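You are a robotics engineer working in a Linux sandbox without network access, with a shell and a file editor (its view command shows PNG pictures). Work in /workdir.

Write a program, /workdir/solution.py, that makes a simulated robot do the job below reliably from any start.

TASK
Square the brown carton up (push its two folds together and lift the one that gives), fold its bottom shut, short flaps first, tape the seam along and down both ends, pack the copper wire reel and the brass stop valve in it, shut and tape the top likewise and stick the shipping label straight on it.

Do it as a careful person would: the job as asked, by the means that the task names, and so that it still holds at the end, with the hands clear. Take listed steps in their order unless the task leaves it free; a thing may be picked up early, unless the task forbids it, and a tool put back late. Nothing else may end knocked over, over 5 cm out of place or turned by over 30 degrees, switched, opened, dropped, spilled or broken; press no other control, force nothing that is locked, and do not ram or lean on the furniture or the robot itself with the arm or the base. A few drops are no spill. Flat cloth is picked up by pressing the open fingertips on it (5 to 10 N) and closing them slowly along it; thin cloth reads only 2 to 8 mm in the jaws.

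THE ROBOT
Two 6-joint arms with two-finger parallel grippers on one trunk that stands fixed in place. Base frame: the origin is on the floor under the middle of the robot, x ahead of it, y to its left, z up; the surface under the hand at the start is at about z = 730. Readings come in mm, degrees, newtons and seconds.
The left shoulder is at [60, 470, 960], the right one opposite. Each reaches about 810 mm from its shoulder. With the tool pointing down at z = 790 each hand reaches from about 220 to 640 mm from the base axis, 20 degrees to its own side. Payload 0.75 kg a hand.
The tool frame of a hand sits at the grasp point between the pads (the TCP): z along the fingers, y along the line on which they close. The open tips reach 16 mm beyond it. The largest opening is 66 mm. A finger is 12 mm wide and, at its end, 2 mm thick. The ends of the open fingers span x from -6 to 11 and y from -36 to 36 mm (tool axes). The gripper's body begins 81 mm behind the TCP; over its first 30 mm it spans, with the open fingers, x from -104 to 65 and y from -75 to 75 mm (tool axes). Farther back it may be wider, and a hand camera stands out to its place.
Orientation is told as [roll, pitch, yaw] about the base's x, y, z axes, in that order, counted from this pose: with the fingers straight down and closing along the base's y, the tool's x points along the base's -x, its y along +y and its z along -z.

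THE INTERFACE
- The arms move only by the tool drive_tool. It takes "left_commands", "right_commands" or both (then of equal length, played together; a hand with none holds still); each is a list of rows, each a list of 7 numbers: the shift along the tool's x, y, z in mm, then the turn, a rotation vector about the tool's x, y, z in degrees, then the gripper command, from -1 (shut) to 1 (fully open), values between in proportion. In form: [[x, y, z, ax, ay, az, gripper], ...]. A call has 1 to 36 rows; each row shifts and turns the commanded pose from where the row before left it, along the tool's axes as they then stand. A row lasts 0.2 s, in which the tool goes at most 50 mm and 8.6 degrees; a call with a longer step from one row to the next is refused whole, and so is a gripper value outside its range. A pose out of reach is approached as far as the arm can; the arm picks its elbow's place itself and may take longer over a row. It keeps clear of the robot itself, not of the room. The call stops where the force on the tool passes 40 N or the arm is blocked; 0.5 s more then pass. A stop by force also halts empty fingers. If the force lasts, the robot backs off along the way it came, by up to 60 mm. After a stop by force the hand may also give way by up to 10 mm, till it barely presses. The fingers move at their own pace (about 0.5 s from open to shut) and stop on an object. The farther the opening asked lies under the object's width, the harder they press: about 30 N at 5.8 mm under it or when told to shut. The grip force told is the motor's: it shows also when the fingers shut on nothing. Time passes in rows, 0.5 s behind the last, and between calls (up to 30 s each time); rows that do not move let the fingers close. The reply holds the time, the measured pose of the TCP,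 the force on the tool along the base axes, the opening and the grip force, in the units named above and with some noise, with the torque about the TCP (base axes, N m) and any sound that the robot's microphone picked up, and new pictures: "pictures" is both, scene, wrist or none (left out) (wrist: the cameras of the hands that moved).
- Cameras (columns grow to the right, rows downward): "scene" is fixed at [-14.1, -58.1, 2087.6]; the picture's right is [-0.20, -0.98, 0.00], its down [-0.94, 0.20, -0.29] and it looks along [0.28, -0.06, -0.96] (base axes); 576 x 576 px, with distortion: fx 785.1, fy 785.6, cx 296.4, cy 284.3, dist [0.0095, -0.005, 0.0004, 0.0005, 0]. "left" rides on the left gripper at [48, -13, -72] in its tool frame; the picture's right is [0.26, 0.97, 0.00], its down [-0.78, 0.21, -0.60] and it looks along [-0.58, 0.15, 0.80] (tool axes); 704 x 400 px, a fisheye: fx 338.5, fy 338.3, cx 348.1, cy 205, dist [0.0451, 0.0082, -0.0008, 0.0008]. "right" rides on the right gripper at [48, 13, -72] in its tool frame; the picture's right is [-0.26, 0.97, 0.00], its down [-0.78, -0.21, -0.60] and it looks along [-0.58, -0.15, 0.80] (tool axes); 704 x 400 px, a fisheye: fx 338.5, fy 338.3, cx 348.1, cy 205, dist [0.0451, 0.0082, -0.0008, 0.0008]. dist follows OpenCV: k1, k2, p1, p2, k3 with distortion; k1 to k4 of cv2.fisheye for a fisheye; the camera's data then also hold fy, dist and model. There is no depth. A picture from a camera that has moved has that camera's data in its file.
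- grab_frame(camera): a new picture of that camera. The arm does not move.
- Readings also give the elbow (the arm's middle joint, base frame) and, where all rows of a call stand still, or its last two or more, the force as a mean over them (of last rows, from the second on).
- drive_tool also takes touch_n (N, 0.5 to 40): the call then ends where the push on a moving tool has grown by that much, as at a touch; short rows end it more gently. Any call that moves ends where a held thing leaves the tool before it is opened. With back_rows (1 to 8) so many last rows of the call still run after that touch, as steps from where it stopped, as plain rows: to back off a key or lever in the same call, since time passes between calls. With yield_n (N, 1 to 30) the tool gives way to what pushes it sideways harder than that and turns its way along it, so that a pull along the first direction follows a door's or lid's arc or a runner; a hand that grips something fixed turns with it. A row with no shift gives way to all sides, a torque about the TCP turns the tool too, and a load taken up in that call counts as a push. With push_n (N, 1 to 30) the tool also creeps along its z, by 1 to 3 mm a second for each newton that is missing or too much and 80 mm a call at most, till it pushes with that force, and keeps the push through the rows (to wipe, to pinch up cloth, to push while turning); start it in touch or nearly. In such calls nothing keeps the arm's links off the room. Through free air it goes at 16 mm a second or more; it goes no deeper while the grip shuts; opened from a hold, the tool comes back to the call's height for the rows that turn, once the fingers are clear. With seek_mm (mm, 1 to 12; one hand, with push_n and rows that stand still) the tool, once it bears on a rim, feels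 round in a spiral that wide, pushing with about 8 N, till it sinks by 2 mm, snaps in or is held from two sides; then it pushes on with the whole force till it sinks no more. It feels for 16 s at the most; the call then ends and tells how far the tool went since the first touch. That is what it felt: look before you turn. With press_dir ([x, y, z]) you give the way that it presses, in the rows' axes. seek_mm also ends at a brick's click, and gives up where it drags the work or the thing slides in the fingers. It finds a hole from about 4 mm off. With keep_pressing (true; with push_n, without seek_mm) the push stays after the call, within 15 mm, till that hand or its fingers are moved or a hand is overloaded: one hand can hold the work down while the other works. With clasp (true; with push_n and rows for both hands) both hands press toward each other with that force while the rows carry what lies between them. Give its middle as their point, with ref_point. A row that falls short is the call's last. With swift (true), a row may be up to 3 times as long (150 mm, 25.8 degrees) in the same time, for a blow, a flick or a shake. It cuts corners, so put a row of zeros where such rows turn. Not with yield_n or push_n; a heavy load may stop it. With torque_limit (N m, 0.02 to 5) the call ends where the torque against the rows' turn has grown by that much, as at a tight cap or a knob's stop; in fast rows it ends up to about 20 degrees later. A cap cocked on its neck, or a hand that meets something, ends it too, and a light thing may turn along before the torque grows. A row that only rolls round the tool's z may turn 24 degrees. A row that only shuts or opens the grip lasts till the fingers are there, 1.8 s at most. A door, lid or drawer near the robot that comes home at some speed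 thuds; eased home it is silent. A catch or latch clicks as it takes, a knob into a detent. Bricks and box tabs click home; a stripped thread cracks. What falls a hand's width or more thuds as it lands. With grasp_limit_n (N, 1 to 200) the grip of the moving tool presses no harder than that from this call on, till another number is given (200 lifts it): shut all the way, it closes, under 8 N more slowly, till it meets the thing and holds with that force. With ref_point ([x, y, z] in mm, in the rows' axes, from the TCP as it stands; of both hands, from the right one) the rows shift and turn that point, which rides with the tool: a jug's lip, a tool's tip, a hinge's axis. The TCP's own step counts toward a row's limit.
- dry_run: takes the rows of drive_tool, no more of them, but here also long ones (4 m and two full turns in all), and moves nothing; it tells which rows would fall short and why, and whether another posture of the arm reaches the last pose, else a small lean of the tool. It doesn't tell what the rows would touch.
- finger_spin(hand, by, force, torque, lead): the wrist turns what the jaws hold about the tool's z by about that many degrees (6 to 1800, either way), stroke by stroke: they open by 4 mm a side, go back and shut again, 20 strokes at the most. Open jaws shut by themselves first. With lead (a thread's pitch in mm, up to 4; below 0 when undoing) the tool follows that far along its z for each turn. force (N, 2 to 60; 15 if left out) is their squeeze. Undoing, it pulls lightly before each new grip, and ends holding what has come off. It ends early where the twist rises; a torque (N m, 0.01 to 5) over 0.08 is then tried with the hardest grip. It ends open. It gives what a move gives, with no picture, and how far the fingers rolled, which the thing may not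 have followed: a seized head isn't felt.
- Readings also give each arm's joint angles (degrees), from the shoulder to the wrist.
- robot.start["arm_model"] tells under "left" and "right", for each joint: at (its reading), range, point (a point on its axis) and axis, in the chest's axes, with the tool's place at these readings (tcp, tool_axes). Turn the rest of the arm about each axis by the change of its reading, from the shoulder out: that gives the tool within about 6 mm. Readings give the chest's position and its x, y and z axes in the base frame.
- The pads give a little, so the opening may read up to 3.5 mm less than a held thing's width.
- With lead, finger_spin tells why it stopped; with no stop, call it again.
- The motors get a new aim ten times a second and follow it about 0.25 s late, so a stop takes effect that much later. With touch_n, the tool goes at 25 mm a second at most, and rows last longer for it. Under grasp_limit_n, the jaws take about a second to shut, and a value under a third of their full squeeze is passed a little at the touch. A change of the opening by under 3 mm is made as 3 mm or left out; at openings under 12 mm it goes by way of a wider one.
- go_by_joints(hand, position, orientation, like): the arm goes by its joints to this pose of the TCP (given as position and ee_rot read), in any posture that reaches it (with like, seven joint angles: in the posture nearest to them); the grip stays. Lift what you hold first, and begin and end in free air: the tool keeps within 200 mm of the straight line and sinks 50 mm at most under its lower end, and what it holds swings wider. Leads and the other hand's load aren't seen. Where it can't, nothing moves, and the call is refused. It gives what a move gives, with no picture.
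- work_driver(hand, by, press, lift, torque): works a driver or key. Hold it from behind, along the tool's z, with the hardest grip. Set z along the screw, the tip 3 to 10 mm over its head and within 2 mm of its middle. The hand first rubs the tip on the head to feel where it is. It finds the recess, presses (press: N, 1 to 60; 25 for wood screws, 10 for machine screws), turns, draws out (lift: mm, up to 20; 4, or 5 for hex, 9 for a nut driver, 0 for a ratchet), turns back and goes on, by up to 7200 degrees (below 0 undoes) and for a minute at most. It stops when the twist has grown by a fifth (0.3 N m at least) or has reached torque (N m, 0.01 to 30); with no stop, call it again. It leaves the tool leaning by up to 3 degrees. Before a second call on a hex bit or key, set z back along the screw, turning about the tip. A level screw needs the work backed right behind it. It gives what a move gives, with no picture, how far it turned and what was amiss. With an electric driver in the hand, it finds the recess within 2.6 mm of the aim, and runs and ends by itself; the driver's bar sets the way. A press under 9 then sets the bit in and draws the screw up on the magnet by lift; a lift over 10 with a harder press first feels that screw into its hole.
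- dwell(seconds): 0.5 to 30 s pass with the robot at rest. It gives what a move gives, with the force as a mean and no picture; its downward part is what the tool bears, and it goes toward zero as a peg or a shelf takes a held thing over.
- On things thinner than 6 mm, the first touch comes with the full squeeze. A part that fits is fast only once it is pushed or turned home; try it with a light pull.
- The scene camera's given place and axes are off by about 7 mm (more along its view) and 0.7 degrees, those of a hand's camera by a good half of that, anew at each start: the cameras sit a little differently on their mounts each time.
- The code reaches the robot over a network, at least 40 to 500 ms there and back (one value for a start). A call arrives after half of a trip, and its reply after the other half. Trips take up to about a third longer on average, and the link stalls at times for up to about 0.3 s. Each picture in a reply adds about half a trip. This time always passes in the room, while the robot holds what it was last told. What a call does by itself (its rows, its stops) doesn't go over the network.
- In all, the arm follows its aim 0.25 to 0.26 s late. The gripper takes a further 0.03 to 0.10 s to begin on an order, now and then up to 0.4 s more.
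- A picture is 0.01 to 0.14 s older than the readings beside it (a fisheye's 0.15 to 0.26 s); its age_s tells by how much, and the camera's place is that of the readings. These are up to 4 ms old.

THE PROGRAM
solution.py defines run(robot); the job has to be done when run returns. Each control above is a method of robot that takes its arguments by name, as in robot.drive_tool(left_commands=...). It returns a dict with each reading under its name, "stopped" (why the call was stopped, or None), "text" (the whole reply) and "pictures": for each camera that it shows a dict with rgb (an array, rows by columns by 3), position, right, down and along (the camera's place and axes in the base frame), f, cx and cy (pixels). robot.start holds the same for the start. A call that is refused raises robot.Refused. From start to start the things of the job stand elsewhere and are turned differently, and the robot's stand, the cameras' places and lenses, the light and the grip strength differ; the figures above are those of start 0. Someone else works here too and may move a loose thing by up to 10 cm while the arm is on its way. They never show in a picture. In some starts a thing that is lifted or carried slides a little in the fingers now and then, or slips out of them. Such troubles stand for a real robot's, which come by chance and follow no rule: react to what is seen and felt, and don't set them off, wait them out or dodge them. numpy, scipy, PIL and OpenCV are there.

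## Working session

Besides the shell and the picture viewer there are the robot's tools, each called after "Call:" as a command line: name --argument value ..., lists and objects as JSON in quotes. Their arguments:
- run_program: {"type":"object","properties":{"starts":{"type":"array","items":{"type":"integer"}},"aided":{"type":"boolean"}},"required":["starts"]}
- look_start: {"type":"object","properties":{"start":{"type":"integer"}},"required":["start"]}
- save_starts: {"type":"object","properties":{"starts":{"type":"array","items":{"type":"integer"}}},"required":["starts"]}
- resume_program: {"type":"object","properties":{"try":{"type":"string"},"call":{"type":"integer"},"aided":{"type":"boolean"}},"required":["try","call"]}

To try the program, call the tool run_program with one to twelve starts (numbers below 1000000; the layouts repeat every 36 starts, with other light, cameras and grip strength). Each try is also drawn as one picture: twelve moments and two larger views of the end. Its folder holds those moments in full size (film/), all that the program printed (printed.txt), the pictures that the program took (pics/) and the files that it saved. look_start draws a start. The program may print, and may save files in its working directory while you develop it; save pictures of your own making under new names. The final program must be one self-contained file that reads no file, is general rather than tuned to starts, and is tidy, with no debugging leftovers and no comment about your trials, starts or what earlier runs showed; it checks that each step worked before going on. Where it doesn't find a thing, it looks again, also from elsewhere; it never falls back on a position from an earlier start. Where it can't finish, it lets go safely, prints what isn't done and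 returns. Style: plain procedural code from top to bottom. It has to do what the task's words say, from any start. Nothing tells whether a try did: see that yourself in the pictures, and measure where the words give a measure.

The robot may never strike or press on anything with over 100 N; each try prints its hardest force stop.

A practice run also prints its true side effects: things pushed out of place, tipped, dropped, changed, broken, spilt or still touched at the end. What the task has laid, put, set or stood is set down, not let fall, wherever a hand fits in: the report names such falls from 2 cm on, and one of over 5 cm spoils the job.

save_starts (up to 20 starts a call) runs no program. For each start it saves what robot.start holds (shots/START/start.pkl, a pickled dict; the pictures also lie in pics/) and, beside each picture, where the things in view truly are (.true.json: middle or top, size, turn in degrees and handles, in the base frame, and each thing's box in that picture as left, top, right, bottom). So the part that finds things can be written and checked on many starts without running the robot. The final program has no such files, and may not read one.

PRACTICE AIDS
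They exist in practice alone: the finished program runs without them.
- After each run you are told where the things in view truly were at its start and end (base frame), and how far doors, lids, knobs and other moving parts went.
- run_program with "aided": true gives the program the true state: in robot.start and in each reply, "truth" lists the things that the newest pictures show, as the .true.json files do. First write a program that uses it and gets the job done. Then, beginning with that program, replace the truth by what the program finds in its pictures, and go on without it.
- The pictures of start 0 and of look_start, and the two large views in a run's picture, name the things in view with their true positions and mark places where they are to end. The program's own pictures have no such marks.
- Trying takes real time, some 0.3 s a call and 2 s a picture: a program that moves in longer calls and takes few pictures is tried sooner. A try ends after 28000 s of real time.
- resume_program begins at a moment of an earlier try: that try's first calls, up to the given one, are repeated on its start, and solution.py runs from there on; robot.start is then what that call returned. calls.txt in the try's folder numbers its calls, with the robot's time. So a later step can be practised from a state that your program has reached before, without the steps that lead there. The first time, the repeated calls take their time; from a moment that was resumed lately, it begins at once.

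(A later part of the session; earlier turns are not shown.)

```bash
cd /workdir; cat src/a_base.py
```

```text
"""Erects a carton, tapes its bottom, packs it, tapes its top and labels it.

Lengths are in mm, angles in degrees, forces in N, places in the base frame. A pose is (position, axes);
a waypoint is a pose, with the force that the tool is to exert there as an optional third member.
"""
import cv2
import numpy as np
from scipy.sparse import coo_matrix
from scipy.sparse.csgraph import connected_components
from scipy.spatial.transform import Rotation

X, Y, Z = np.eye(3)
LEFT, RIGHT = HANDS = ("left", "right")
SIDE = {LEFT: 1, RIGHT: -1}
OTHER = {LEFT: RIGHT, RIGHT: LEFT}
TABLE = 730.0
STATE = {}  # the robot, its last reply, and what has been found out about the room


class Trouble(Exception):
    """A step has not worked."""


# ---------------------------------------------------------------- geometry

def sin(angle):
    return np.sin(np.radians(angle))


def cos(angle):
    return np.cos(np.radians(angle))


def norm(v):
    return np.linalg.norm(v, axis=-1)


def unit(v):
    return np.asarray(v, float) / norm(v)[..., None]


def heading(angle):
    return np.stack([cos(angle), sin(angle), 0 * cos(angle)], -1)


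def azimuth(v):
    return np.degrees(np.arctan2(v[1], v[0]))


def wrap(angle, period=360):
    return (angle + period / 2) % period - period / 2


def rot(axis, angle):
    x, y, z = unit(axis)
    k = np.array([[0, -z, y], [z, 0, -x], [-y, x, 0]])
    return np.eye(3) + sin(angle) * k + (1 - cos(angle)) * k @ k


def frame(z, x):
    """Axes with this z, and with x as near to the given one as can be."""
    y = unit(np.cross(z, x))
    return np.column_stack([np.cross(y, unit(z)), y, unit(z)])


def moved(pose, shift):
    return (pose[0] + shift, *pose[1:])


def grid(*ranges):
    return np.stack(np.meshgrid(*ranges, indexing="ij"), -1).reshape(-1, len(ranges)).astype(float)


# ---------------------------------------------------------------- the arms

LINKS = np.array([[0, 0, 0], [0, 0, 0], [60, 0, 300], [0, 0, 200], [0, 0, 100], [0, 0, 0]], float)
LOWEST = np.array([-175, -104, 2, -175, -105, -175.0])
HIGHEST = np.array([175, 70, 178, 175, 126, 175.0])
STIFFNESS = np.array([1.2, 4.2, 3.8, 0.7, 1.3, 0.19])  # N m per degree
DOWN = np.diag([-1.0, 1, -1])
TIP = np.array([2, 0, 16.0])
SHOULDER = {hand: (np.array([60.0, 470 * SIDE[hand], 960]), np.eye(3)) for hand in HANDS}  # as the readings have it
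ARM = {hand: {} for hand in HANDS}


def chain(hand, q, shoulder=None):
    """The joints' points and axes, and the tool's pose, at the joint angles q."""
    (p, axes), points, directions = shoulder or ARM[hand]["shoulder"], [], []
    roll = -SIDE[hand] * Z
    for link, axis, angle in zip(LINKS, (roll, Y, Y, roll, Y, roll), q):
        p = p + axes @ link
        points.append(p)
        directions.append(axes @ axis)
        axes = axes @ rot(axis, angle)
    return np.array(points), np.array(directions), p + 200 * axes[:, 2], axes


def forward(hand, q, shoulder=None):
    return chain(hand, q, shoulder)[2:]


def inverse(hand, pose, near=None, shoulder=None):
    """Joint angles for a pose, in the posture nearest to near; None if it is too far."""
    p, axes = shoulder or ARM[hand]["shoulder"]
    w = (pose[0] - 200 * pose[1][:, 2] - p) @ axes
    d, upper, fore, crank = norm(w), np.hypot(60, 300), 300, np.arctan2(60, 300)
    if not 60 < d < upper + fore - 0.5:
        return None
    q2 = np.arctan2(np.hypot(w[0], w[1]), w[2]) - np.arccos((upper**2 + d**2 - fore**2) / (2 * upper * d)) - crank
    q3 = np.pi - np.arccos((upper**2 + fore**2 - d**2) / (2 * upper * fore)) + crank
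    m = (axes @ rot(Z, azimuth(w)) @ rot(Y, np.degrees(q2 + q3))).T @ pose[1]
    s = -SIDE[hand]
    q = np.degrees([s * np.arctan2(w[1], w[0]), q2, q3, s * np.arctan2(m[1, 2], m[0, 2]),
                    np.arccos(np.clip(m[2, 2], -1, 1)), s * np.arctan2(m[2, 1], -m[2, 0])])
    return q if near is None or np.abs(q - near).sum() <= np.abs(flipped(q) - near).sum() else flipped(q)


def flipped(q):
    """The other posture of the wrist for the same pose."""
    return np.r_[q[:3], wrap(q[3] + 180), -q[4], wrap(q[5] + 180)]


def within(q, margin=0):
    return q is not None and (q > LOWEST + margin).all() and (q < HIGHEST - margin).all()


def lever(hand, q, point):
    """The matrix that turns a force at a point of the tool into joint torques."""
    points, axes, p, tool = chain(hand, q)
    return np.cross(axes, p + tool @ point - points) / 1000


def droop(hand, q):
    """How far the joints sag under the arm's weight and its load, and their dead band."""
    points, axes, _, tool = chain(hand, q)
    index = np.arange(6)[:, None]
    arms = (points[4] + tool @ [-15, 0, 80] - points
            + 0.7 * (points[4] - points) * (index < 3) + 0.8 * (points[2] - points) * (index < 2))
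    moment = (np.cross(arms, -Z) * axes).sum(1) / 1000
    weight, middle = ARM[hand]["load"]
    sag = moment * [0, 1.22, 0.8, 5.5, 4, 0] - weight * lever(hand, q, middle) @ Z / STIFFNESS
    return sag, np.array([0.14, 0.27 + 0.57 * abs(moment[1]), 0.43, 0.22, 0.18, 0.2])


def read_joints(hand):
    """The joint angles as read, refined by the finer reading of the tool's pose."""
    reply = STATE["reply"]
    q = np.array(reply[hand + "_joint angles"])[[0, 1, 3, 4, 5, 6]]
    axes = Rotation.from_euler("xyz", reply[hand + "_ee_rot"], degrees=True).as_matrix() @ DOWN
    fine = inverse(hand, (np.array(reply[hand + "_position"]), axes), q, SHOULDER[hand])
    return fine if fine is not None and np.abs(fine - q).max() < 0.5 else q


def joints(hand):
    return read_joints(hand) + ARM[hand]["offset"]


def actual(hand, point=TIP):
    """Where a point of the tool has got to."""
    p, axes = forward(hand, joints(hand))
    return p + axes @ point


def aimed(hand):
    return forward(hand, ARM[hand]["aim"])


def opening(hand):
    return STATE["reply"][hand + "_gripper_width"]


def heard(sound):
    return sound in STATE["sounds"]


def call(control, **arguments):
    reply = getattr(STATE["robot"], control)(**arguments)
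    STATE["reply"] = {**STATE["reply"], **reply}
    STATE["sounds"] += str(reply.get("heard") or "")
    return reply


def anchor(hand):
    """Makes the commanded pose known, as that which keeps the arm where it is."""
    arm, q = ARM[hand], joints(hand)
    arm.update(aim=q, lead=np.zeros(6), push=np.zeros(3))
    p, axes = arm["command"] = forward(hand, q - arm["offset"] - droop(hand, q)[0], SHOULDER[hand])
    turn = Rotation.from_matrix(axes @ DOWN).as_euler("xyz", degrees=True)
    try:
        call("go_by_joints", hand=hand, position=p.tolist(), orientation=turn.tolist(),
             like=list(STATE["reply"][hand + "_joint angles"]))
    except STATE["robot"].Refused:
        pass


def next_row(hand, q, push, lead):
    """The row that brings the soft arm to the joint angles q, pushing with the given force."""
    arm = ARM[hand]
    sag, band = droop(hand, q)
    if lead:
        arm["lead"] = np.clip(arm["lead"] + 2 * (q - arm["aim"]), -band, band)
    beyond = lever(hand, q, arm["point"]) @ push / STIFFNESS
    goal = forward(hand, q + arm["lead"] - arm["offset"] - sag + beyond, SHOULDER[hand])
    p, axes = arm["command"]
    shift = axes.T @ (goal[0] - p)
    turn = Rotation.from_matrix(axes.T @ goal[1]).as_rotvec(degrees=True)
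    shift, turn = shift * 49.5 / max(norm(shift), 49.5), turn * 8.5 / max(norm(turn), 8.5)
    arm.update(aim=q, push=push, command=(p + axes @ shift, axes @ Rotation.from_rotvec(turn, True).as_matrix()))
    return [*shift.tolist(), *turn.tolist(), float(np.clip(arm["jaws"] / 33 - 1, -1, 1))]


def play(tracks, lead=True):
    """Plays a list of (joint angles, push) for each hand, a row for each."""
    for first in range(0, len(next(iter(tracks.values()))), 36):
        rows = {hand + "_commands": [next_row(hand, q, push, lead) for q, push in track[first:first + 36]]
                for hand, track in tracks.items()}
        reply = call("drive_tool", **rows)
        if reply["stopped"] or "out of reach" in reply["text"]:
            for hand in HANDS:
                anchor(hand)
            raise Trouble(f"a move was cut short ({reply['stopped'] or 'out of reach'})")


def count_rows(a, b, step, turn):
    angle = np.degrees(np.arccos(np.clip((np.trace(a[1].T @ b[1]) - 1) / 2, -1, 1)))
    return int(np.ceil(max(norm(b[0] - a[0]) / step, angle / turn, 1)))


def go(left=None, right=None, step=25, turn=5, still=0, lead=True):
    """Moves the hands together in straight lines through their waypoints; step and turn are a row's."""
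    ways = {hand: [way] if isinstance(way, tuple) else way for hand, way in zip(HANDS, (left, right)) if way}
    last = {hand: (*aimed(hand), ARM[hand]["push"]) for hand in ways}
    tracks = {hand: [(ARM[hand]["aim"], ARM[hand]["push"])] for hand in ways}
    for waypoints in zip(*ways.values()):
        goal = {hand: (*waypoint, np.zeros(3))[:3] for hand, waypoint in zip(ways, waypoints)}
        rows = max(max(count_rows(last[hand], goal[hand], step, turn),
                       int(np.ceil(norm(goal[hand][2] - last[hand][2]) / 3))) for hand in ways)
        for hand, track in tracks.items():
            a, b = last[hand], goal[hand]
            twist = Rotation.from_matrix(a[1].T @ b[1]).as_rotvec()
            for k in np.arange(1, rows + 1) / rows:
                pose = a[0] + k * (b[0] - a[0]), a[1] @ Rotation.from_rotvec(k * twist).as_matrix()
                q = inverse(hand, pose, track[-1][0])
                if not within(q) or np.abs(q - track[-1][0]).max() > 60:
                    raise Trouble(f"the {hand} hand cannot reach {pose[0].round()}")
                track.append((q, a[2] + k * (b[2] - a[2])))
        last = goal
    play({hand: track[1:] + track[-1:] * still for hand, track in tracks.items()}, lead)


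def set_jaws(hand, width, rows=3):
    """Opens or shuts the jaws with the arm at rest; with no rows, they move during the next move."""
    ARM[hand]["jaws"] = width
    if rows:
        play({hand: [(ARM[hand]["aim"], ARM[hand]["push"])] * rows})


def stick(tip, toward, slope, roll=0):
    """The pose with the fingertips at tip, pointing toward an azimuth and down by slope."""
    axes = frame(cos(slope) * heading(toward) - sin(slope) * Z, -sin(slope) * heading(toward) - cos(slope) * Z)
    axes = axes @ rot(Z, roll)
    return tip - axes @ TIP, axes


# ---------------------------------------------------------------- keeping clear

def solid(middle, size, axes=np.eye(3)):
    return np.array(middle, float), axes, np.array(size, float) / 2


def shell(x0, x1, y0, y1, z0, z1, pitch=22):
    """Points on the surface of a block."""
    points = grid(*[np.linspace(a, b, int(np.ceil((b - a) / pitch)) + 1) for a, b in ((x0, x1), (y0, y1), (z0, z1))])
    return points[((points == [x0, y0, z0]) | (points == [x1, y1, z1])).any(1)]


FINGER = np.array([[x, y, z] for z in range(16, -53, -17)
                   for x in np.linspace(-3 - 0.37 * (16 - z), 8 + 0.32 * (16 - z), 3)
                   for y in (0, 2 + 0.37 * (16 - z))])
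PALM = {hand: [shell(-25, 25, -76, 76, -99, -73), shell(-113, -60, -27, 27, -138, -93),
               shell(44, 65, -13 * SIDE[hand] - 14, -13 * SIDE[hand] + 14, -94, -72),
               shell(-60, -25, -20, 20, -133, -85), shell(-34, 34, -34, 34, -160, -100, 34)] for hand in HANDS}
ROOM = {"table": [solid((600, 0, TABLE - 100), (900, 3000, 200))], "beam": [solid((0, 0, 770), (350, 1400, 112))],
        "arm bases": [solid(p - 110 * Z, (110, 110, 100)) for p, _ in SHOULDER.values()],
        "leaflets": [solid((662, 0, TABLE - 29), (120, 3000, 900), rot(Y, 29))]}


def obstacles(*without):
    return [block for name, blocks in ROOM.items() if name not in without for block in blocks]


def fingers(width):
    finger = FINGER + width / 2 * Y
    return [finger, finger * [1, -1, 1]]


def outline(hand, q, width=None, carried=None):
    """Points all over the arm, the hand and what it carries, and a radius for each."""
    points, _, p, axes = chain(hand, q)
    parts = PALM[hand] + (fingers(ARM[hand]["jaws"]) + ARM[hand]["carried"] if width is None else fingers(width) + carried)
    tool = np.vstack(parts) @ axes.T + p
    links = np.vstack([np.linspace(points[1], points[2], 7)[1:], np.linspace(points[2], points[4], 9),
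                       p - 170 * axes[:, 2]])
    return np.vstack([tool, links]), np.r_[np.zeros(len(tool)), np.full(len(links), 40.0)]


def distance(points, block):
    beyond = np.abs((points - block[0]) @ block[1]) - block[2]
    return norm(np.maximum(beyond, 0)) + np.minimum(beyond.max(-1), 0)


def gap(points, radii, solids):
    return min((distance(points, block) - radii).min() for block in solids)


def arm_solids(hand, q):
    points, _, p, axes = chain(hand, q)
    parts = [((0, 0, -28), (56, 90, 90)), ((20, 0, -86), (90, 152, 28)), ((-45, 0, -115), (140, 60, 55)),
             ((0, 0, -165), (76, 76, 130))]
    parts += [((part.max(0) + part.min(0)) / 2, np.ptp(part, axis=0)) for part in ARM[hand]["carried"]]
    links = [solid((a + b) / 2, (70, 70, norm(b - a) + 60), frame(b - a, np.cross(b - a, Z) + 1e-6))
             for a, b in (points[[1, 2]], points[[2, 4]])]
    return [solid(p + axes @ middle, size, axes) for middle, size in parts] + links


def joint_rows(hand, a, b):
    rows = 1
    while True:
        angles = np.linspace(a, b, rows + 1)
        poses = [forward(hand, q) for q in angles]
        if all(count_rows(u, v, 42, 7.5) == 1 for u, v in zip(poses, poses[1:])):
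            return list(angles[1:])
        rows += 1 + rows // 8


def route(hand, a, b, solids):
    """Joint angles, row by row, that lead from a to b around the solids."""
    ends = [(points, gap(points, radii, solids)) for points, radii in (outline(hand, a), outline(hand, b))]

    def free(u, v):
        for q in np.linspace(u, v, int(np.abs(v - u).max() / 3) + 2):
            points, radii = outline(hand, q)
            if gap(points, radii, solids) < min(30, *[g - 3 + 0.15 * norm(points - end).max() for end, g in ends]):
                return False
        return True

    def around(q):
        p, axes = forward(hand, q)
        home = unit((SHOULDER[hand][0] - p) * [1, 1, 0])
        near = [inverse(hand, (p + k * way, axes), q)
                for k in (50, 100, 160, 230) for way in (Z, -axes[:, 2], unit(Z + home), home)]
        return [q] + [c for c in near if within(c) and np.abs(c - q).max() < 70 and free(q, c)][:8]

    def length(way):
        return np.abs(np.diff(way, axis=0) * [2, 2, 2, 1, 1, 0.5]).max(1).sum()

    ways = [[a, b]]
    if not free(a, b):
        starts, goals, mean = around(a), around(b), (a + b) / 2
        high = [np.r_[mean[0] - back, lift, mean[3:]] for back in (0, 25, 50) for lift in ((-10, 80), (-35, 100))]
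        ways = sorted(([a, u, v, b] for u in starts for v in goals), key=length)
        ways += sorted(([a, u, m, v, b] for u in starts[:5] for v in goals[:5] for m in high), key=length)
    for way in ways:
        if all(free(u, v) for u, v in zip(way[1:-2], way[2:-1])):
            return [q for u, v in zip(way, way[1:]) if norm(u - v) > 1e-6 for q in joint_rows(hand, u, v)] or [b]
    raise Trouble(f"there is no free way for the {hand} hand")


def travel(left=None, right=None):
    """Brings the hands through free air to poses or joint angles, together where their ways lie apart."""
    goals = {hand: inverse(hand, goal) if isinstance(goal, tuple) else np.array(goal, float)
             for hand, goal in zip(HANDS, (left, right)) if goal is not None}
    for hand, q in goals.items():
        if not within(q):
            raise Trouble(f"a place is out of the {hand} hand's reach")
    room = obstacles()
    if len(goals) == 2:
        ways = {hand: route(hand, ARM[hand]["aim"], goals[hand], room) for hand in HANDS}
        rows = max(map(len, ways.values()))
        ways = {hand: way + way[-1:] * (rows - len(way)) for hand, way in ways.items()}
        apart = [gap(*outline(LEFT, a), arm_solids(RIGHT, b)) for a, b in zip(ways[LEFT], ways[RIGHT])]
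        if min(apart) > min(40, apart[0] - 3, apart[-1] - 3):
            return play({hand: [(q, np.zeros(3)) for q in way + way[-1:]] for hand, way in ways.items()})
    for hand in sorted(goals, key=lambda h: -gap(*outline(h, goals[h]), arm_solids(OTHER[h], ARM[OTHER[h]]["aim"]))):
        way = route(hand, ARM[hand]["aim"], goals[hand], room + arm_solids(OTHER[hand], ARM[OTHER[hand]]["aim"]))
        play({hand: [(q, np.zeros(3)) for q in way + way[-1:]]})


def wake(robot):
    STATE.update(robot=robot, reply=robot.start, sounds="", errors=np.zeros(42))
    for hand in HANDS:
        ARM[hand].update(offset=np.zeros(6), shoulder=SHOULDER[hand], jaws=66, point=TIP, load=(0, TIP), carried=[])
        anchor(hand)
```

```bash
cd /workdir; cat src/d_plan.py
```

```text
# ---------------------------------------------------------------- the things
# The standing carton has its own axes: x along its seam, from the middle of its foot. Its sides, each with a flap,
# are numbered: 0 the far end, 1 the near end, 2 the left side, 3 the right side.

THINGS = {}  # the place of each thing
BODIES = {"flat carton": [((75, 0, 7), (374, 254, 14))], "reel": [((0, 0, 19), (50, 50, 38))],
          "valve": [((0, 0, 14), (72, 28, 28)), ((0, 0, 35), (30, 30, 12))],
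          "gun": [((-89, -17, 29), (130, 22, 34)), ((36, 8, 29), (100, 100, 58)), ((118, -38, 28), (72, 52, 56))],
          "label": [((0, 26, 37), (120, 118, 75)), ((0, 0, 73), (76, 114, 6))]}
UPSIDE_DOWN, UPRIGHT = 126.5, 52.5  # how high the middle of the walls stands
FIRM_X = 285  # from here on there is surely table


def own(place, points):
    """Points that are given in a thing's own axes, in the base frame."""
    return place[:3] + np.array(points, float) @ rot(Z, place[3]).T


def body_points(name):
    return [shell(*np.column_stack([np.subtract(middle, np.divide(size, 2)), np.add(middle, np.divide(size, 2))]).ravel())
            for middle, size in BODIES[name]]


def note(name, place):
    THINGS[name] = place
    ROOM[name] = [solid(own(place, middle), size, rot(Z, place[3])) for middle, size in BODIES[name]]


def side_of(place, waist, side, shear=0):
    """The middle of a flap's hinge, and the way from there into the carton."""
    s = 1 - 2 * (side % 2)
    middle, inward = (112 * s * X, -s * heading(shear)) if side < 2 else (77 * s * heading(90 + shear), -s * Y)
    return own(place, middle + (waist + (46.5 if side < 2 else 50.5)) * Z), rot(Z, place[3]) @ inward


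# ---------------------------------------------------------------- the ways of the hands

FOLD_EDGE = np.array([-3, 0, 16.0])  # the edge of the fingertips that bears on a fold
OPENING = [  # shear, squeeze, slope of the diagonal, height, lean of each hand, share of the way to the work place
    (2, 15, 0, 0, 65, 65, 0), (10, 15, 4, 12, 65, 65, 0), (20, 14, 9, 28, 65, 65, 0), (40, 9, 16, 50, 65, 65, 0),
    (60, 5, 24, 68, 60, 65, 0), (75, 4, 15, 100, 45, 55, 0), (85, 3, 0, 150, 30, 35, 0.3),
    (105, 3, 0, 185, 20, 20, 0.7), (135, 5, 0, 215, 15, 15, 1), (135, 14, 0, 245, 15, 15, 1)]
GUN_GRIP = np.array([-36, 17, 34.0]), DOWN  # the gun's pose in the tool's axes
ROLLER = np.array([141, -50.5, 28])
STRIP = [  # the roller along the seam and over the top, the gun's lean, the push along the seam and down
    [(-165, 30, 15, 0, 0), (-150, -55, 15, 0, 0), (-135, -55, 10, 0, 0)],
    [(-126.5, -55, 10, 5, 0), (-126.5, -55, 10, 5, 0), (-126.5, -10, 12, 5, 0), (-127, 2, 14, 1, 0), (-124, 11, 17, 0, 0),
     (-116, 16, 20, 0, 0), (-104, 16, 25, 0, 0), (-100, 12.5, 27, 0, 5), (-60, 12.5, 35, 0, 7), (-30, 12.5, 40, 0, 7)],
    [(40, 12.5, 45, 0, 7), (100, 12.5, 45, 0, 7)],
    [(112, 12.5, 50, 0, 4), (122, 12.5, 55, 0, 0), (132, 5, 55, 0, 0), (134, -16, 55, 0, 0), (126.5, -16, 55, -2, 0),
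     (126.5, -16, 55, -6, 0), (126.5, -55, 55, -6, 0)],
    [(126.5, -55, lean, -6, 0) for lean in (45, 40, 35, 30)],
    [(126.5, -55, 42, 0, 0), (155, -55, 42, 0, 0), (160, 50, 35, 0, 0)]]


def unzip(pairs):
    return [pair[0] for pair in pairs], [pair[1] for pair in pairs]


def at_folds(middle, along, up, shear, squeeze, leans, wide=0, dip=0):
    """Both hands on the two folds that are pushed together."""
    span = np.sqrt(220**2 + 150**2 + 2 * 220 * 150 * cos(shear)) + shear / 30 + wide
    turns = [frame(s * cos(lean) * along - sin(lean) * up, -s * sin(lean) * along - cos(lean) * up)
             for s, lean in zip((1, -1), leans)]
    turns = [rot(np.cross(Z, axes[:, 2]), dip) @ axes for axes in turns]
    return [(middle - s * along * span / 2 - axes @ FOLD_EDGE, axes, s * squeeze * along) for s, axes in zip((1, -1), turns)]


def beside_folds(flat, height, wide):
    return at_folds(own(flat, [75, -6, 4.6 + height]), heading(flat[3]), Z, 2, 0, (65, 65), wide)


def opening_way(flat, work):
    """From the first push on the folds to the carton hanging over the work place, open and overbent."""
    start, way = own(flat, [75, -6, 4]), []
    for shear, squeeze, slope, height, *leans, share in OPENING:
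        along = heading(flat[3] + share * (-90 - flat[3]))
        way.append(at_folds(start + share * (work[:3] - start) * [1, 1, 0] + height * Z, cos(slope) * along + sin(slope) * Z,
                            cos(slope) * Z - sin(slope) * along, shear, squeeze, leans))
    return way


def standing_way(work):
    """Turns the open carton bottom up, sets it down and lets it spring back."""
    over, along = work[:3] + 253 * Z, heading(work[3] - 127)
    up, seat = np.cross(Z, along), work[:3] + (UPSIDE_DOWN + 5) * Z
    return ([at_folds(over, -Y, rot(Y, roll) @ Z, 135, 14, (15 - roll / 9,) * 2) for roll in (45, 90)],
            [at_folds(seat + height * Z, along, up, 135, squeeze, (-20, 5), 40 * sin(dip), dip)
             for height, squeeze, dip in ((50, 14, 0), (18, 14, 12), (-4, 6, 25))],
            [at_folds(seat + height * Z, along, up, shear, 0, (-20, 5), 40 * sin(dip), dip)
             for shear, height, dip in ((135, -4, 25), (105, 2, 30), (85, 15, 30), (82, 90, 30))])


def drag_way(flat, goal, points):
    """Upright fingers that press on points of the flat carton and slide it to the goal."""
    places = np.linspace(flat, goal, 5)
    rows = [(flat, 90, 0), (flat, 20, 0), (flat, 9, 3), *[(place, 9, 10) for place in places], (goal, 9, 0), (goal, 90, 0)]
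    turns = {hand: rot(np.cross(Z, SHOULDER[hand][0] - flat[:3]), 7) @ DOWN for hand in points}
    return {hand: [(own(place, [*point, height]) - turns[hand] @ TIP, turns[hand], -press * Z) for place, height, press in rows]
            for hand, point in points.items()}


def inner_finger(hinge, inward, tip, slope, turn, push):
    """The hand across a wall, pointing out of the carton, with the tip of its inner finger at a point."""
    axes = frame(-cos(slope) * inward - sin(slope) * Z, turn * np.cross(Z, inward))
    tip = hinge + tip[0] * inward + tip[1] * Z - 33 * (sin(slope) * inward - cos(slope) * Z)
    return tip - axes @ TIP, axes, -push * Z


def short_flap_way(hinge, inward, turn):
    """Folds an end flap in with the back of the inner finger; then the jaws straddle the wall and overbend it."""
    way = []
    for angle, reach, slope, off, push in ((0, 58, 50, 32, 0), (0, 58, 55, 8, 0), (0, 58, 55, 0, 3), (15, 58, 55, 0, 5),
                                           (30, 58, 55, 0, 6), (50, 58, 65, 0, 6), (70, 52, 75, 0, 7), (90, 48, 80, 0, 8)):
        along, out = np.array([sin(angle), cos(angle)]), np.array([-cos(angle), sin(angle)])
        flank = np.array([cos(slope - 20), sin(slope - 20)])
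        tip = reach * along if angle + slope > 110 else 76 * along - (76 - reach) * flank + off * flank[::-1] * [-1, 1]
        way.append(inner_finger(hinge, inward, tip + 2 * out + 2 * np.array([-sin(slope), cos(slope)]), slope, turn, push))
    return way + [inner_finger(hinge, inward, tip, slope, turn, push)
                  for tip, slope, push in (((45.5, -28), 80, 8), ((52, 30), 75, 0), ((60, 100), 70, 0))]


def long_flaps_way(place, waist, shear, angles):
    """Both hands fold the side flaps in, from the angles at which they stand."""
    way = []
    for share, last, off, push in ((0, 0, 35, 0), (0, 0, 6, 0), (0.15, 90, 0, 2), (0.35, 90, 0, 4), (0.55, 90, 0, 5),
                                   (0.75, 90, 0, 7), (1, 90, 0, 8), (1, 90, 0, 11), (1, 65, 0, 0), (1, 40, 0, 0),
                                   (1, 40, 45, 0)):
        way.append([])
        for side, first in zip((2, 3), angles):
            hinge, inward = side_of(place, waist, side, shear)
            angle = first + share * (last - first)
            out = sin(angle) * Z - cos(angle) * inward
            tip = hinge + 58 * (cos(angle) * Z + sin(angle) * inward) + (2 + off) * out
            way[-1].append((*stick(tip, azimuth(inward), 30 + min(angle, 0) / 2), -push * out))
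    return way


def spread_way(place):
    """Both hands bend the side flaps of the top outward."""
    way = []
    for angle, off, push in ((0, 40, 0), (0, 6, 0), (10, 0, 2), (25, 0, 3), (40, 0, 4), (55, 0, 4), (40, 0, 0), (25, 0, 0),
                             (20, 40, 0)):
        way.append([])
        for side in (2, 3):
            hinge, inward = side_of(place, UPRIGHT, side)
            rim = hinge + 76 * (cos(angle) * Z - sin(angle) * inward) + 2 * (sin(angle) * Z + cos(angle) * inward)
            flank, up = cos(35) * inward - sin(35) * Z, cos(35) * Z + sin(35) * inward
            tip = rim + 18 * flank + off * up + 6 * (sin(55) * inward + cos(55) * Z)
            way[-1].append((*stick(tip, azimuth(inward), 55), -push * up))
    return way


def gun_lifting_way(gun, grip):
    """From the gun lying flat to the gun on edge in the air; its nose bears on the table till it is nearly on edge."""
    way = []
    for roll, pitch, lift in ((0, 0, 0), (15, 8, 0), (35, 17, 0), (55, 24, 0), (70, 30, 35), (90, 35, 130)):
        axes = rot(Z, gun[3]) @ rot(Y, pitch) @ rot(X, roll)
        foot = ROLLER * [1, 1, 0]
        origin = own(gun, foot) + (lift + 11 * np.sqrt(1 - min(axes[2, 2]**2, 1))) * Z - axes @ foot
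        way.append((origin - axes @ grip[1].T @ grip[0], axes @ grip[1].T))
    return way


def strip_way(place, waist, grip):
    """The stages of laying a strip from the far end to the near one."""
    top, onward = own(place, (waist + 52.5) * Z), -heading(place[3])

    def waypoint(along, height, lean, push, press):
        axes = frame(np.cross(Z, onward), -cos(lean) * Z - sin(lean) * onward) @ grip[1].T
        return top + along * onward + height * Z - axes @ (grip[0] + grip[1] @ ROLLER), axes, push * onward - press * Z

    return [[waypoint(*row) for row in stage] for stage in STRIP]


def holding_way(place, waist):
    """The stages of the left hand, which holds the flaps shut ahead of the roller and the carton still behind it."""
    stages = ([(-60, -28, 80, 0), (-60, -28, 46, 0), (-60, -19, 32, 4), (-60, -14, 16, 8), (-60, -13, 5, 14)],
              [(-60, -13, 13, 0), (-60, 60, 30, 0), (-20, 90, 30, 0)],
              [(30, 60, 30, 0), (30, 0, 20, 0), (30, 0, 5, 3), (30, 0, 5, 14)],
              [(30, 0, 15, 0), (30, 130, 85, 0)])
    return [[(*stick(own(place, [x, y, waist + 52.5 + z]), place[3] - 90, 30), -press * Z) for x, y, z, press in stage]
            for stage in stages]


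def clasp(pivot, yaw, turned, squeeze=0, off=0):
    """Both hands on the side walls: the left one is a pivot, the open right one turns the top toward the robot."""
    across, pair = heading(yaw + 90), []
    for s, angle, slope in ((1, 180, 15), (-1, 90 + turned, turned / 6)):
        down = rot(across, -angle) @ Z
        axes = frame(sin(slope) * down - s * cos(slope) * across, down)
        bearing = [2.5 - 5.5 * min(slope / 5, 1), 0, 16]
        pair.append((pivot + s * (79 + off) * across - axes @ bearing, axes, -s * squeeze * across))
    return pair


def quarter_turn_way(start, start_yaw, end, yaw):
    """Takes the carton at one pivot, turns it in the air and sets it down with the pivot at end."""
    high = np.r_[end[:2], TABLE + 205]
    return ([clasp(start + 25 * Z, start_yaw, 0, 0, 40), clasp(start, start_yaw, 0, 0, 8)],
            [clasp(start, start_yaw, 0, 9), clasp(start, start_yaw, 0, 9), clasp(start + 20 * Z, start_yaw, 0, 9)],
            [clasp(high, yaw, turned, 9) for turned in range(0, 91, 15)] + [clasp(end + 15 * Z, yaw, 90, 9)],
            [clasp(end - 2 * Z, yaw, 90, 9), clasp(end - 2 * Z, yaw, 90), clasp(end, yaw, 90, 0, 10),
             clasp(end + 20 * Z, yaw, 90, 0, 40)])


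def tipping_way(place, work):
    """From bottom up to lying on the near end, a little short of the work place."""
    return quarter_turn_way(own(place, (UPSIDE_DOWN + 18) * Z), place[3], own(work, [-30, 0, 114]), work[3])


def righting_way(place, work):
    """From lying on the near end to upright at the work place."""
    return quarter_turn_way(own(place, [37, 0, 164]), place[3], own(work, [-50, 0, UPRIGHT + 37]), work[3])


def grasp_way(foot, turn, lean, heights=(85, 20, 0)):
    """The hand comes down on the top rim of the reel or the valve, which stands at foot."""
    axes = rot(Z, turn) @ rot(Y, lean) @ DOWN
    return [(foot[:3] + (30.5 + height) * Z - axes @ TIP, axes) for height in heights]


def peeling_way(label):
    """The left hand comes to the overhanging end of the label, and draws the label off the feeder."""
    return [stick(own(label, [0, y - 57, z + 75]), label[3] + 90, 22, 90)
            for y, z in ((-25, 60), (-15, 8), (-5, 2), (15, -4), (0, 0), (-25, 5), (-60, 12), (-100, 25), (-100, 120))]


def label_way(place):
    """The left hand lowers the label, far end first, and draws back from under it."""
    return [stick(own(place, [x, 30, UPRIGHT + 52.5 + z]), place[3], 22, 90)
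            for x, z in ((-22, 110), (-22, 66), (-22, 56), (-29, 42), (-36, 26), (-40, 12), (-41, 5), (-41, 11), (-80, 12),
                         (-100, 60))]


# ---------------------------------------------------------------- choosing places

AMPLE = 25


def follow(hand, way):
    """Joint angles along a way, in the posture that stays farthest from the limits, and how far that is in mm."""
    first, runs = inverse(hand, way[0]), []
    for q in () if first is None else (first, flipped(first)):
        run = [q]
        for pose in way[1:]:
            run.append(inverse(hand, pose, run[-1]))
            if run[-1] is None:
                return None, -1
        steady = 100 - np.abs(np.diff(run, axis=0, prepend=[q])).max()
        runs.append((run, 4 * min(np.min(run - LOWEST), np.min(HIGHEST - run), np.abs(run)[:, 4].min(), steady, 15)))
    return max(runs, key=lambda pair: pair[1], default=(None, -1))


def margins(hand, way, width, solids, carried=()):
    """How much room an arm has along a way: to the limits of its joints, of its reach, and to the solids."""
    yield 604 - max(norm(pose[0] - 200 * pose[1][:, 2] - SHOULDER[hand][0]) for pose in way)
    run, slack = follow(hand, way)
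    yield slack
    for q in run or ():
        yield gap(*outline(hand, q, width, list(carried)), solids)


def pair_margins(pairs, widths, solids):
    for hand, way, width in zip(HANDS, unzip(pairs), widths):
        yield from margins(hand, way, width, solids)


def choose(options, room_for, purpose, ample=AMPLE):
    """The first option that leaves ample room, or else the one that leaves the most."""
    most, chosen = 0, None
    for option in options:
        least = ample
        for margin in room_for(option):
            least = min(least, margin)
            if least <= most:
                break
        if least > most:
            most, chosen = least, option
        if most >= ample:
            break
    if chosen is None:
        raise Trouble(f"there is no room {purpose}")
    STATE['margin'] = most
    return chosen


def entry(hand, way):
    """The joint angles from which a hand can follow a way."""
    run, slack = follow(hand, way)
    if slack <= 0:
        raise Trouble(f"a place is out of the {hand} hand's reach")
    return run[0]


def approach(left=None, right=None):
    """Brings the hands to where their ways begin."""
    travel(*[way and entry(hand, way) for hand, way in zip(HANDS, (left, right))])


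def by_nearness(places, near, weights=(1, 1, 0, 4)):
    return places[np.argsort(norm((places - near) * weights), kind="stable")]


def carried_gun(grip):
    return [part @ grip[1].T + grip[0] for part in body_points("gun")]


def closing_margins(place, waist, solids):
    """The room for shutting and taping the carton at a place."""
    yield gap(own(place, shell(-114, 114, -79, 79, 0, 100)), 0, solids) + 5
    yield from margins(LEFT, sum(holding_way(place, waist), []), 0, solids)
    yield from margins(RIGHT, sum(strip_way(place, waist, GUN_GRIP), []), 20, solids, carried_gun(GUN_GRIP))
    yield from pair_margins(long_flaps_way(place, waist, 0, (0, 0)), (0, 0), solids)
    for side in (0, 1):
        yield max(min(margins(RIGHT, short_flap_way(*side_of(place, waist, side), turn), 66, solids)) for turn in (1, -1))


def work_place(waist):
    """Where the carton is to stand for all that is done to it with that side up."""
    solids = obstacles("table", "beam", "flat carton", "carton")

    def room_for(place):
        yield from closing_margins(place, waist, solids)
        if waist == UPSIDE_DOWN:
            yield from pair_margins(sum(standing_way(place), []), (40, 40), solids)
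            yield from pair_margins(sum(tipping_way(place, place), []), (0, 50), solids)
        else:
            yield from pair_margins(sum(righting_way(place - 12 * np.eye(4)[0], place), []), (0, 50), solids)
            yield from pair_margins(spread_way(place), (0, 0), solids)
            yield from margins(LEFT, label_way(place), 10, solids)

    places = grid(np.arange(FIRM_X + 115, 470, 15), np.arange(-200, -30, 15), [TABLE], [-5, 0, 5, 10])
    return choose(by_nearness(places, [415, -110, TABLE, 0]), room_for, "for the carton to stand")


def squaring_margins(flat, work, solids):
    yield from own(flat, [[-120, -6, 0], [270, -6, 0]])[:, 0] - FIRM_X
    yield from pair_margins([beside_folds(flat, 60, 20), beside_folds(flat, 0, 20)] + opening_way(flat, work), (40, 40), solids)


def squaring_place(flat, work):
    """The nearest place to square the flat carton up, to which it can be slid without meeting anything."""
    solids, points = obstacles("table", "flat carton"), shell(-112, 262, -127, 127, 7, 7)
    now = min(gap(own(flat, points), 0, solids), 10)

    def room_for(goal):
        yield AMPLE * (own(goal, points)[:, 1].max() <= max(own(flat, points)[:, 1].max(), THINGS["label"][1]))
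        for place in np.linspace(goal, flat, 5)[:-1]:
            yield 15 + gap(own(place, points), 0, solids) - now
        yield from squaring_margins(goal, work, solids)

    places = grid(np.arange(310, 470, 10), np.arange(-220, 30, 10), [TABLE], np.arange(-115, -60, 5))
    return choose(by_nearness(places, flat, (1, 1, 0, 3)), room_for, "to square the carton", 15)
```

```bash
cd /workdir; cat src/f_job.py
```

```text
# ---------------------------------------------------------------- the job

def survey():
    ROOM["unknown"] = [solid((600, 0, TABLE + 60), (900, 3000, 120))]
    views = look_around()
    if not calibrate(views):
        views += look_around(8)
        if not calibrate(views):
            raise Trouble("the pictures do not tell where the hands truly are")
    for hand in HANDS:
        anchor(hand)
    learn_colours(views)
    for name in SHAPES:
        find(name, views)
    gun = THINGS["gun"]
    ROOM["unknown"] = [solid(own(gun, [0, -400, 30]), (900, 600, 60), rot(Z, gun[3]))]


def slide(flat, goal):
    """Slides the flat carton to the goal; where the left hand cannot reach it, the right one brings it half way."""
    def room_for(option):
        for hand, way in drag_way(flat, *option).items():
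            yield from margins(hand, way, 0, obstacles("table", "flat carton"))

    options = [(goal, {LEFT: (x, y), RIGHT: (x + 270, y)}) for y in (0, -35, -90) for x in (-50, -90)]
    halfway = flat + np.r_[own(goal, 75 * X) - own(flat, 75 * X), 0] / 2
    ways = drag_way(flat, *choose(options + [(halfway, {RIGHT: (75, 0)})], room_for, "to slide the carton", 6))
    for hand in ways:
        set_jaws(hand, 0, 0)
    if LEFT not in ways:
        travel(left=ASIDE)
    approach(**ways)
    go(**{hand: way[1:-1] for hand, way in ways.items()}, step=8)
    go(**{hand: way[-1] for hand, way in ways.items()})
    note("flat carton", goal)


def feel_table(flat):
    """Rests the fingers on the table beside the folds, and corrects each arm's height by that."""
    go(*beside_folds(flat, 14, 20), step=15)
    go(*[(*pose[:2], -4 * Z) for pose in beside_folds(flat, -3, 20)], step=4, still=2)
    errors = STATE["errors"].copy()
    misses = [TABLE - actual(hand, [8, 0, 16])[2] for hand in HANDS]
    if np.abs(misses).max() > 9:
        raise Trouble("the fingers did not come down on the table")
    errors[[8, 26, 38]] += [*misses, np.mean(misses)]
    adopt(errors)


def span():
    return norm(actual(LEFT, FOLD_EDGE) - actual(RIGHT, FOLD_EDGE))


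def make_room():
    work, goal = STATE["work"], _ = work_place(UPSIDE_DOWN), None
    for _ in range(5):
        flat = find("flat carton", look_at(own(THINGS["flat carton"], 75 * X)))
        if min(squaring_margins(flat, work, obstacles("table", "flat carton"))) > 10:
            return
        goal = squaring_place(flat, work) if goal is None else goal
        if norm((goal - flat) * [1, 1, 0, 3]) < 8:
            return
        slide(flat, goal)
    raise Trouble("the carton would not slide to where there is room")


def square_up():
    flat, work = THINGS["flat carton"], STATE["work"]
    way = opening_way(flat, work)
    for hand in HANDS:
        set_jaws(hand, 40, 0)
    approach(*unzip([beside_folds(flat, 70, 20)] + way))
    feel_table(flat)
    go(*beside_folds(flat, 0, -6), step=2)
    go(*way[0], still=2, lead=False)
    if span() < 360:
        raise Trouble("a hand has slipped over its fold")
    go(*unzip(way[1:4]), step=4, still=2, lead=False)
    if span() > 362:
        raise Trouble("the carton did not open")
    del ROOM["flat carton"]
    go(*unzip(way[4:]), step=10, turn=4, still=2)
    turning, lowering, leaving = standing_way(work)
    go(*unzip(turning), step=12)
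    call("dwell", seconds=8)
    if abs(span() - 160) > 15:
        raise Trouble("the carton has slipped from between the hands")
    go(*unzip(lowering), step=8, still=1)
    go(*unzip(leaving), step=8)
    note_carton(place=work, waist=UPSIDE_DOWN, shear=10, flaps=np.zeros(4), lying=False)
    look_at_carton()


def fold_end_flaps():
    for side in (1, 0):
        for tries_left in (3, 2, 1, 0):
            if CARTON["flaps"][side] > 82:
                break
            if not tries_left:
                raise Trouble("a short flap does not stay down")
            hinge, inward = side_of(CARTON["place"], CARTON["waist"], side, CARTON["shear"])
            way = choose([short_flap_way(hinge, inward, turn) for turn in (1 - 2 * (side == 0), 1 - 2 * side)],
                         lambda way: margins(RIGHT, way, 66, obstacles("table", "carton")), "to fold a short flap", 10)
            travel(ASIDE, entry(RIGHT, way))
            go(right=way[1:-2], step=6, turn=4, still=1)
            set_jaws(RIGHT, 30)
            call("dwell", seconds=3.5)
            set_jaws(RIGHT, 66)
            go(right=way[-2:], step=12)
            CARTON["flaps"][side] = 87
            look_at_carton()


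def fold_side_flaps():
    ways = unzip(long_flaps_way(CARTON["place"], CARTON["waist"], CARTON["shear"], CARTON["flaps"][2:]))
    for hand in HANDS:
        set_jaws(hand, 0, 0)
    approach(*ways)
    go(*[way[1:-3] for way in ways], step=6, still=5)
    go(*[way[-3:] for way in ways], step=10)
    CARTON["flaps"][2:] = 50
    look_at_carton()
    if CARTON["flaps"][2:].min() < 35:
        raise Trouble("a long flap does not stay folded")


def fold_flaps():
    fold_end_flaps()
    fold_side_flaps()


def hover_over(name, hand, way_for):
    """Brings a hand to the start of its way to a thing, till its camera finds the thing where the way leads."""
    for _ in range(4):
        before = THINGS[name]
        approach(**{hand: way_for(before)})
        if norm(find(name, photograph(hand))[:2] - before[:2]) < 6:
            way = way_for(THINGS[name])
            approach(**{hand: way})
            return way
    raise Trouble(f"the {name} does not stay in one place")


def take_gun():
    def way_for(gun):
        way = gun_lifting_way(gun, GUN_GRIP)
        return [moved(way[0], 90 * Z), moved(way[0], 25 * Z)] + way

    set_jaws(RIGHT, 66, 0)
    way = hover_over("gun", RIGHT, way_for)
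    set_jaws(RIGHT, 43, 0)
    go(right=way[1:3], step=8, still=1)
    set_jaws(RIGHT, 0, 4)
    if not 12 < opening(RIGHT) < 28:
        raise Trouble("the gun's handle is not in the jaws")
    del ROOM["gun"]
    ARM[RIGHT].update(load=(2, 8 * Z), carried=carried_gun(GUN_GRIP))
    go(right=way[3:6], step=12, turn=4)
    ARM[RIGHT].update(load=(4.3, GUN_GRIP[0] + GUN_GRIP[1] @ [20, -8, 26]))
    go(right=way[6:], step=15, turn=4)
    STATE["grip"] = GUN_GRIP


def put_gun_back():
    way = gun_lifting_way(THINGS["gun"], STATE["grip"])[::-1]
    approach(right=way)
    go(right=[way[1], moved(way[2], 3 * Z)], step=12, turn=4)
    ARM[RIGHT].update(load=(2, 8 * Z))
    go(right=way[3:], step=12, turn=4)
    ARM[RIGHT].update(load=(0, TIP), carried=[], point=TIP)
    set_jaws(RIGHT, 43, 4)
    go(right=moved(way[-1], 90 * Z))
    note("gun", THINGS["gun"])


def lay_strip():
    grip = STATE["grip"]
    strip, holding = strip_way(CARTON["place"], CARTON["waist"], grip), holding_way(CARTON["place"], CARTON["waist"])
    ARM[RIGHT]["point"] = grip[0] + grip[1] @ ROLLER
    set_jaws(LEFT, 0, 0)
    approach(sum(holding, []), sum(strip, []))
    go(left=holding[0][1:], step=8)
    go(right=strip[0][1:], step=10)
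    STATE["sounds"] = ""
    go(right=strip[1], step=4, turn=3)
    go(left=holding[1], step=15)
    go(right=strip[2], step=6, turn=3)
    go(left=holding[2], step=12)
    go(right=strip[3], step=3.5, turn=3)
    for waypoint in strip[4]:
        if not heard("snap"):
            go(right=waypoint, step=4, turn=3)
    go(right=strip[5], step=8)
    go(left=holding[3], step=20)
    CARTON["flaps"][:] = 90
    note_carton()


def tape_seam():
    travel(left=ASIDE)
    take_gun()
    lay_strip()
    put_gun_back()
    look_at_carton()


def quarter_turn(way):
    coming, lifting, turning, leaving = way
    set_jaws(LEFT, 0, 0)
    set_jaws(RIGHT, 50, 0)
    approach(*unzip(sum(way, [])))
    go(*unzip(coming[1:]), step=10)
    go(*unzip(lifting), step=4)
    go(*unzip(turning), step=15, turn=6)
    go(*unzip(leaving), step=5)


def turn_over():
    work = work_place(UPRIGHT)
    if not CARTON["lying"]:
        quarter_turn(tipping_way(CARTON["place"], work))
        note_carton(place=np.r_[own(work, -12 * X), work[3]], lying=True)
        look_at_carton()
    quarter_turn(righting_way(CARTON["place"], work))
    note_carton(place=work, waist=UPRIGHT, shear=0, flaps=np.zeros(4), lying=False)
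    look_at_carton()


def spread_flaps():
    ways = unzip(spread_way(CARTON["place"]))
    for hand in HANDS:
        set_jaws(hand, 0, 0)
    approach(*ways)
    go(*[way[1:-3] for way in ways], step=6, still=10)
    go(*[way[-3:] for way in ways], step=10)
    CARTON["flaps"][2:] = -30
    look_at_carton()
    if CARTON["flaps"][2:].max() > -15:
        raise Trouble("a long flap does not stay open")


def best_grasp(hand, foot, leans, solids):
    """The turn and the lean with which a hand best comes down on a thing at foot."""
    options = [(turn, lean) for lean in leans for turn in (0, 180, 45, -45, 90, -90, 135, -135)]
    return choose(options, lambda option: margins(hand, grasp_way(foot, *option), 66, solids), "for the hand", 12)


def in_reach(hand, foot, leans, solids):
    try:
        return bool(best_grasp(hand, foot, leans, solids))
    except Trouble:
        return False


def pick(name, hand, leans):
    """Lifts the reel or the valve by its top rim; gives the hand's lean."""
    grasp = []

    def way_for(place):
        grasp[:] = best_grasp(hand, place, leans, obstacles("table", name))
        return grasp_way(place, *grasp)

    set_jaws(hand, 66, 0)
    way = hover_over(name, hand, way_for)
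    go(**{hand: way[1:]}, step=8, still=1)
    set_jaws(hand, 0, 4)
    if abs(opening(hand) - {"reel": 53, "valve": 31}[name]) > 6:
        raise Trouble(f"the {name} is not in the jaws")
    del ROOM[name]
    ARM[hand].update(carried=[shell(-36, 36, -36, 36, 10, 48)], load=(2, 30 * Z))
    go(**{hand: way[1::-1]}, step=12)
    return grasp[1]


def set_down(hand, way):
    approach(**{hand: way})
    go(**{hand: way[1:-1]}, step=15)
    go(**{hand: way[-1]}, step=4, still=2)
    ARM[hand].update(carried=[], load=(0, TIP))
    set_jaws(hand, min(opening(hand) + 16, 66), 4)
    go(**{hand: way[-2::-1]}, step=15)


def hand_over(name):
    """The left hand brings a thing to where the right one can take it."""
    solids, leans = obstacles("table", name), (8, 0, 20, -12)
    travel(right=ASIDE)
    lean = pick(name, LEFT, leans)
    feet = by_nearness(grid(np.arange(FIRM_X + 30, 430, 15), np.arange(-20, 125, 15), [TABLE], [0]), [320, 60, TABLE, 0])
    foot = next((foot for room in (55, 42) for foot in feet if gap(foot[:3] + 20 * Z, room, solids) > 0
                 and in_reach(RIGHT, foot, [8], solids) and in_reach(LEFT, foot, [lean], solids)), None)
    if foot is None:
        foot = THINGS[name]
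    set_down(LEFT, grasp_way(foot, *best_grasp(LEFT, foot, [lean], solids)))
    note(name, foot)


def pack():
    travel(ASIDE, ASIDE)
    for name in sorted(("reel", "valve"), key=lambda name: norm(THINGS[name][:3] - SHOULDER[RIGHT][0])):
        if not in_reach(RIGHT, THINGS[name], [8], obstacles("table", name)):
            hand_over(name)
            travel(left=ASIDE)
        pick(name, RIGHT, [8])
        place, x = CARTON["place"], {"reel": 40, "valve": -40}[name]
        set_down(RIGHT, grasp_way(own(place, [x, 0, 8]), place[3] + 180 * (x > 0), 8, (205, 20, 0)))
    look_at_carton()


def stick_label():
    set_jaws(LEFT, 66, 0)
    travel(right=ASIDE)
    way = hover_over("label", LEFT, peeling_way)
    set_jaws(LEFT, 26, 0)
    go(left=way[1:4], step=6, still=1)
    set_jaws(LEFT, 0, 4)
    go(left=way[4:], step=6)
    ARM[LEFT]["carried"] = [shell(-36, 40, -40, 0, 16, 114)]
    way = label_way(CARTON["place"])
    approach(left=way)
    go(left=way[1:7], step=4)


STEPS = [("find the things", survey), ("make room around the carton", make_room), ("square the carton up", square_up), ("fold the bottom shut", fold_flaps),
         ("tape the bottom", tape_seam), ("turn the carton over", turn_over), ("open the top wide", spread_flaps),
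         ("pack the reel and the valve", pack), ("fold the top shut", fold_flaps), ("tape the top", tape_seam),
         ("stick the label on", stick_label)]
```

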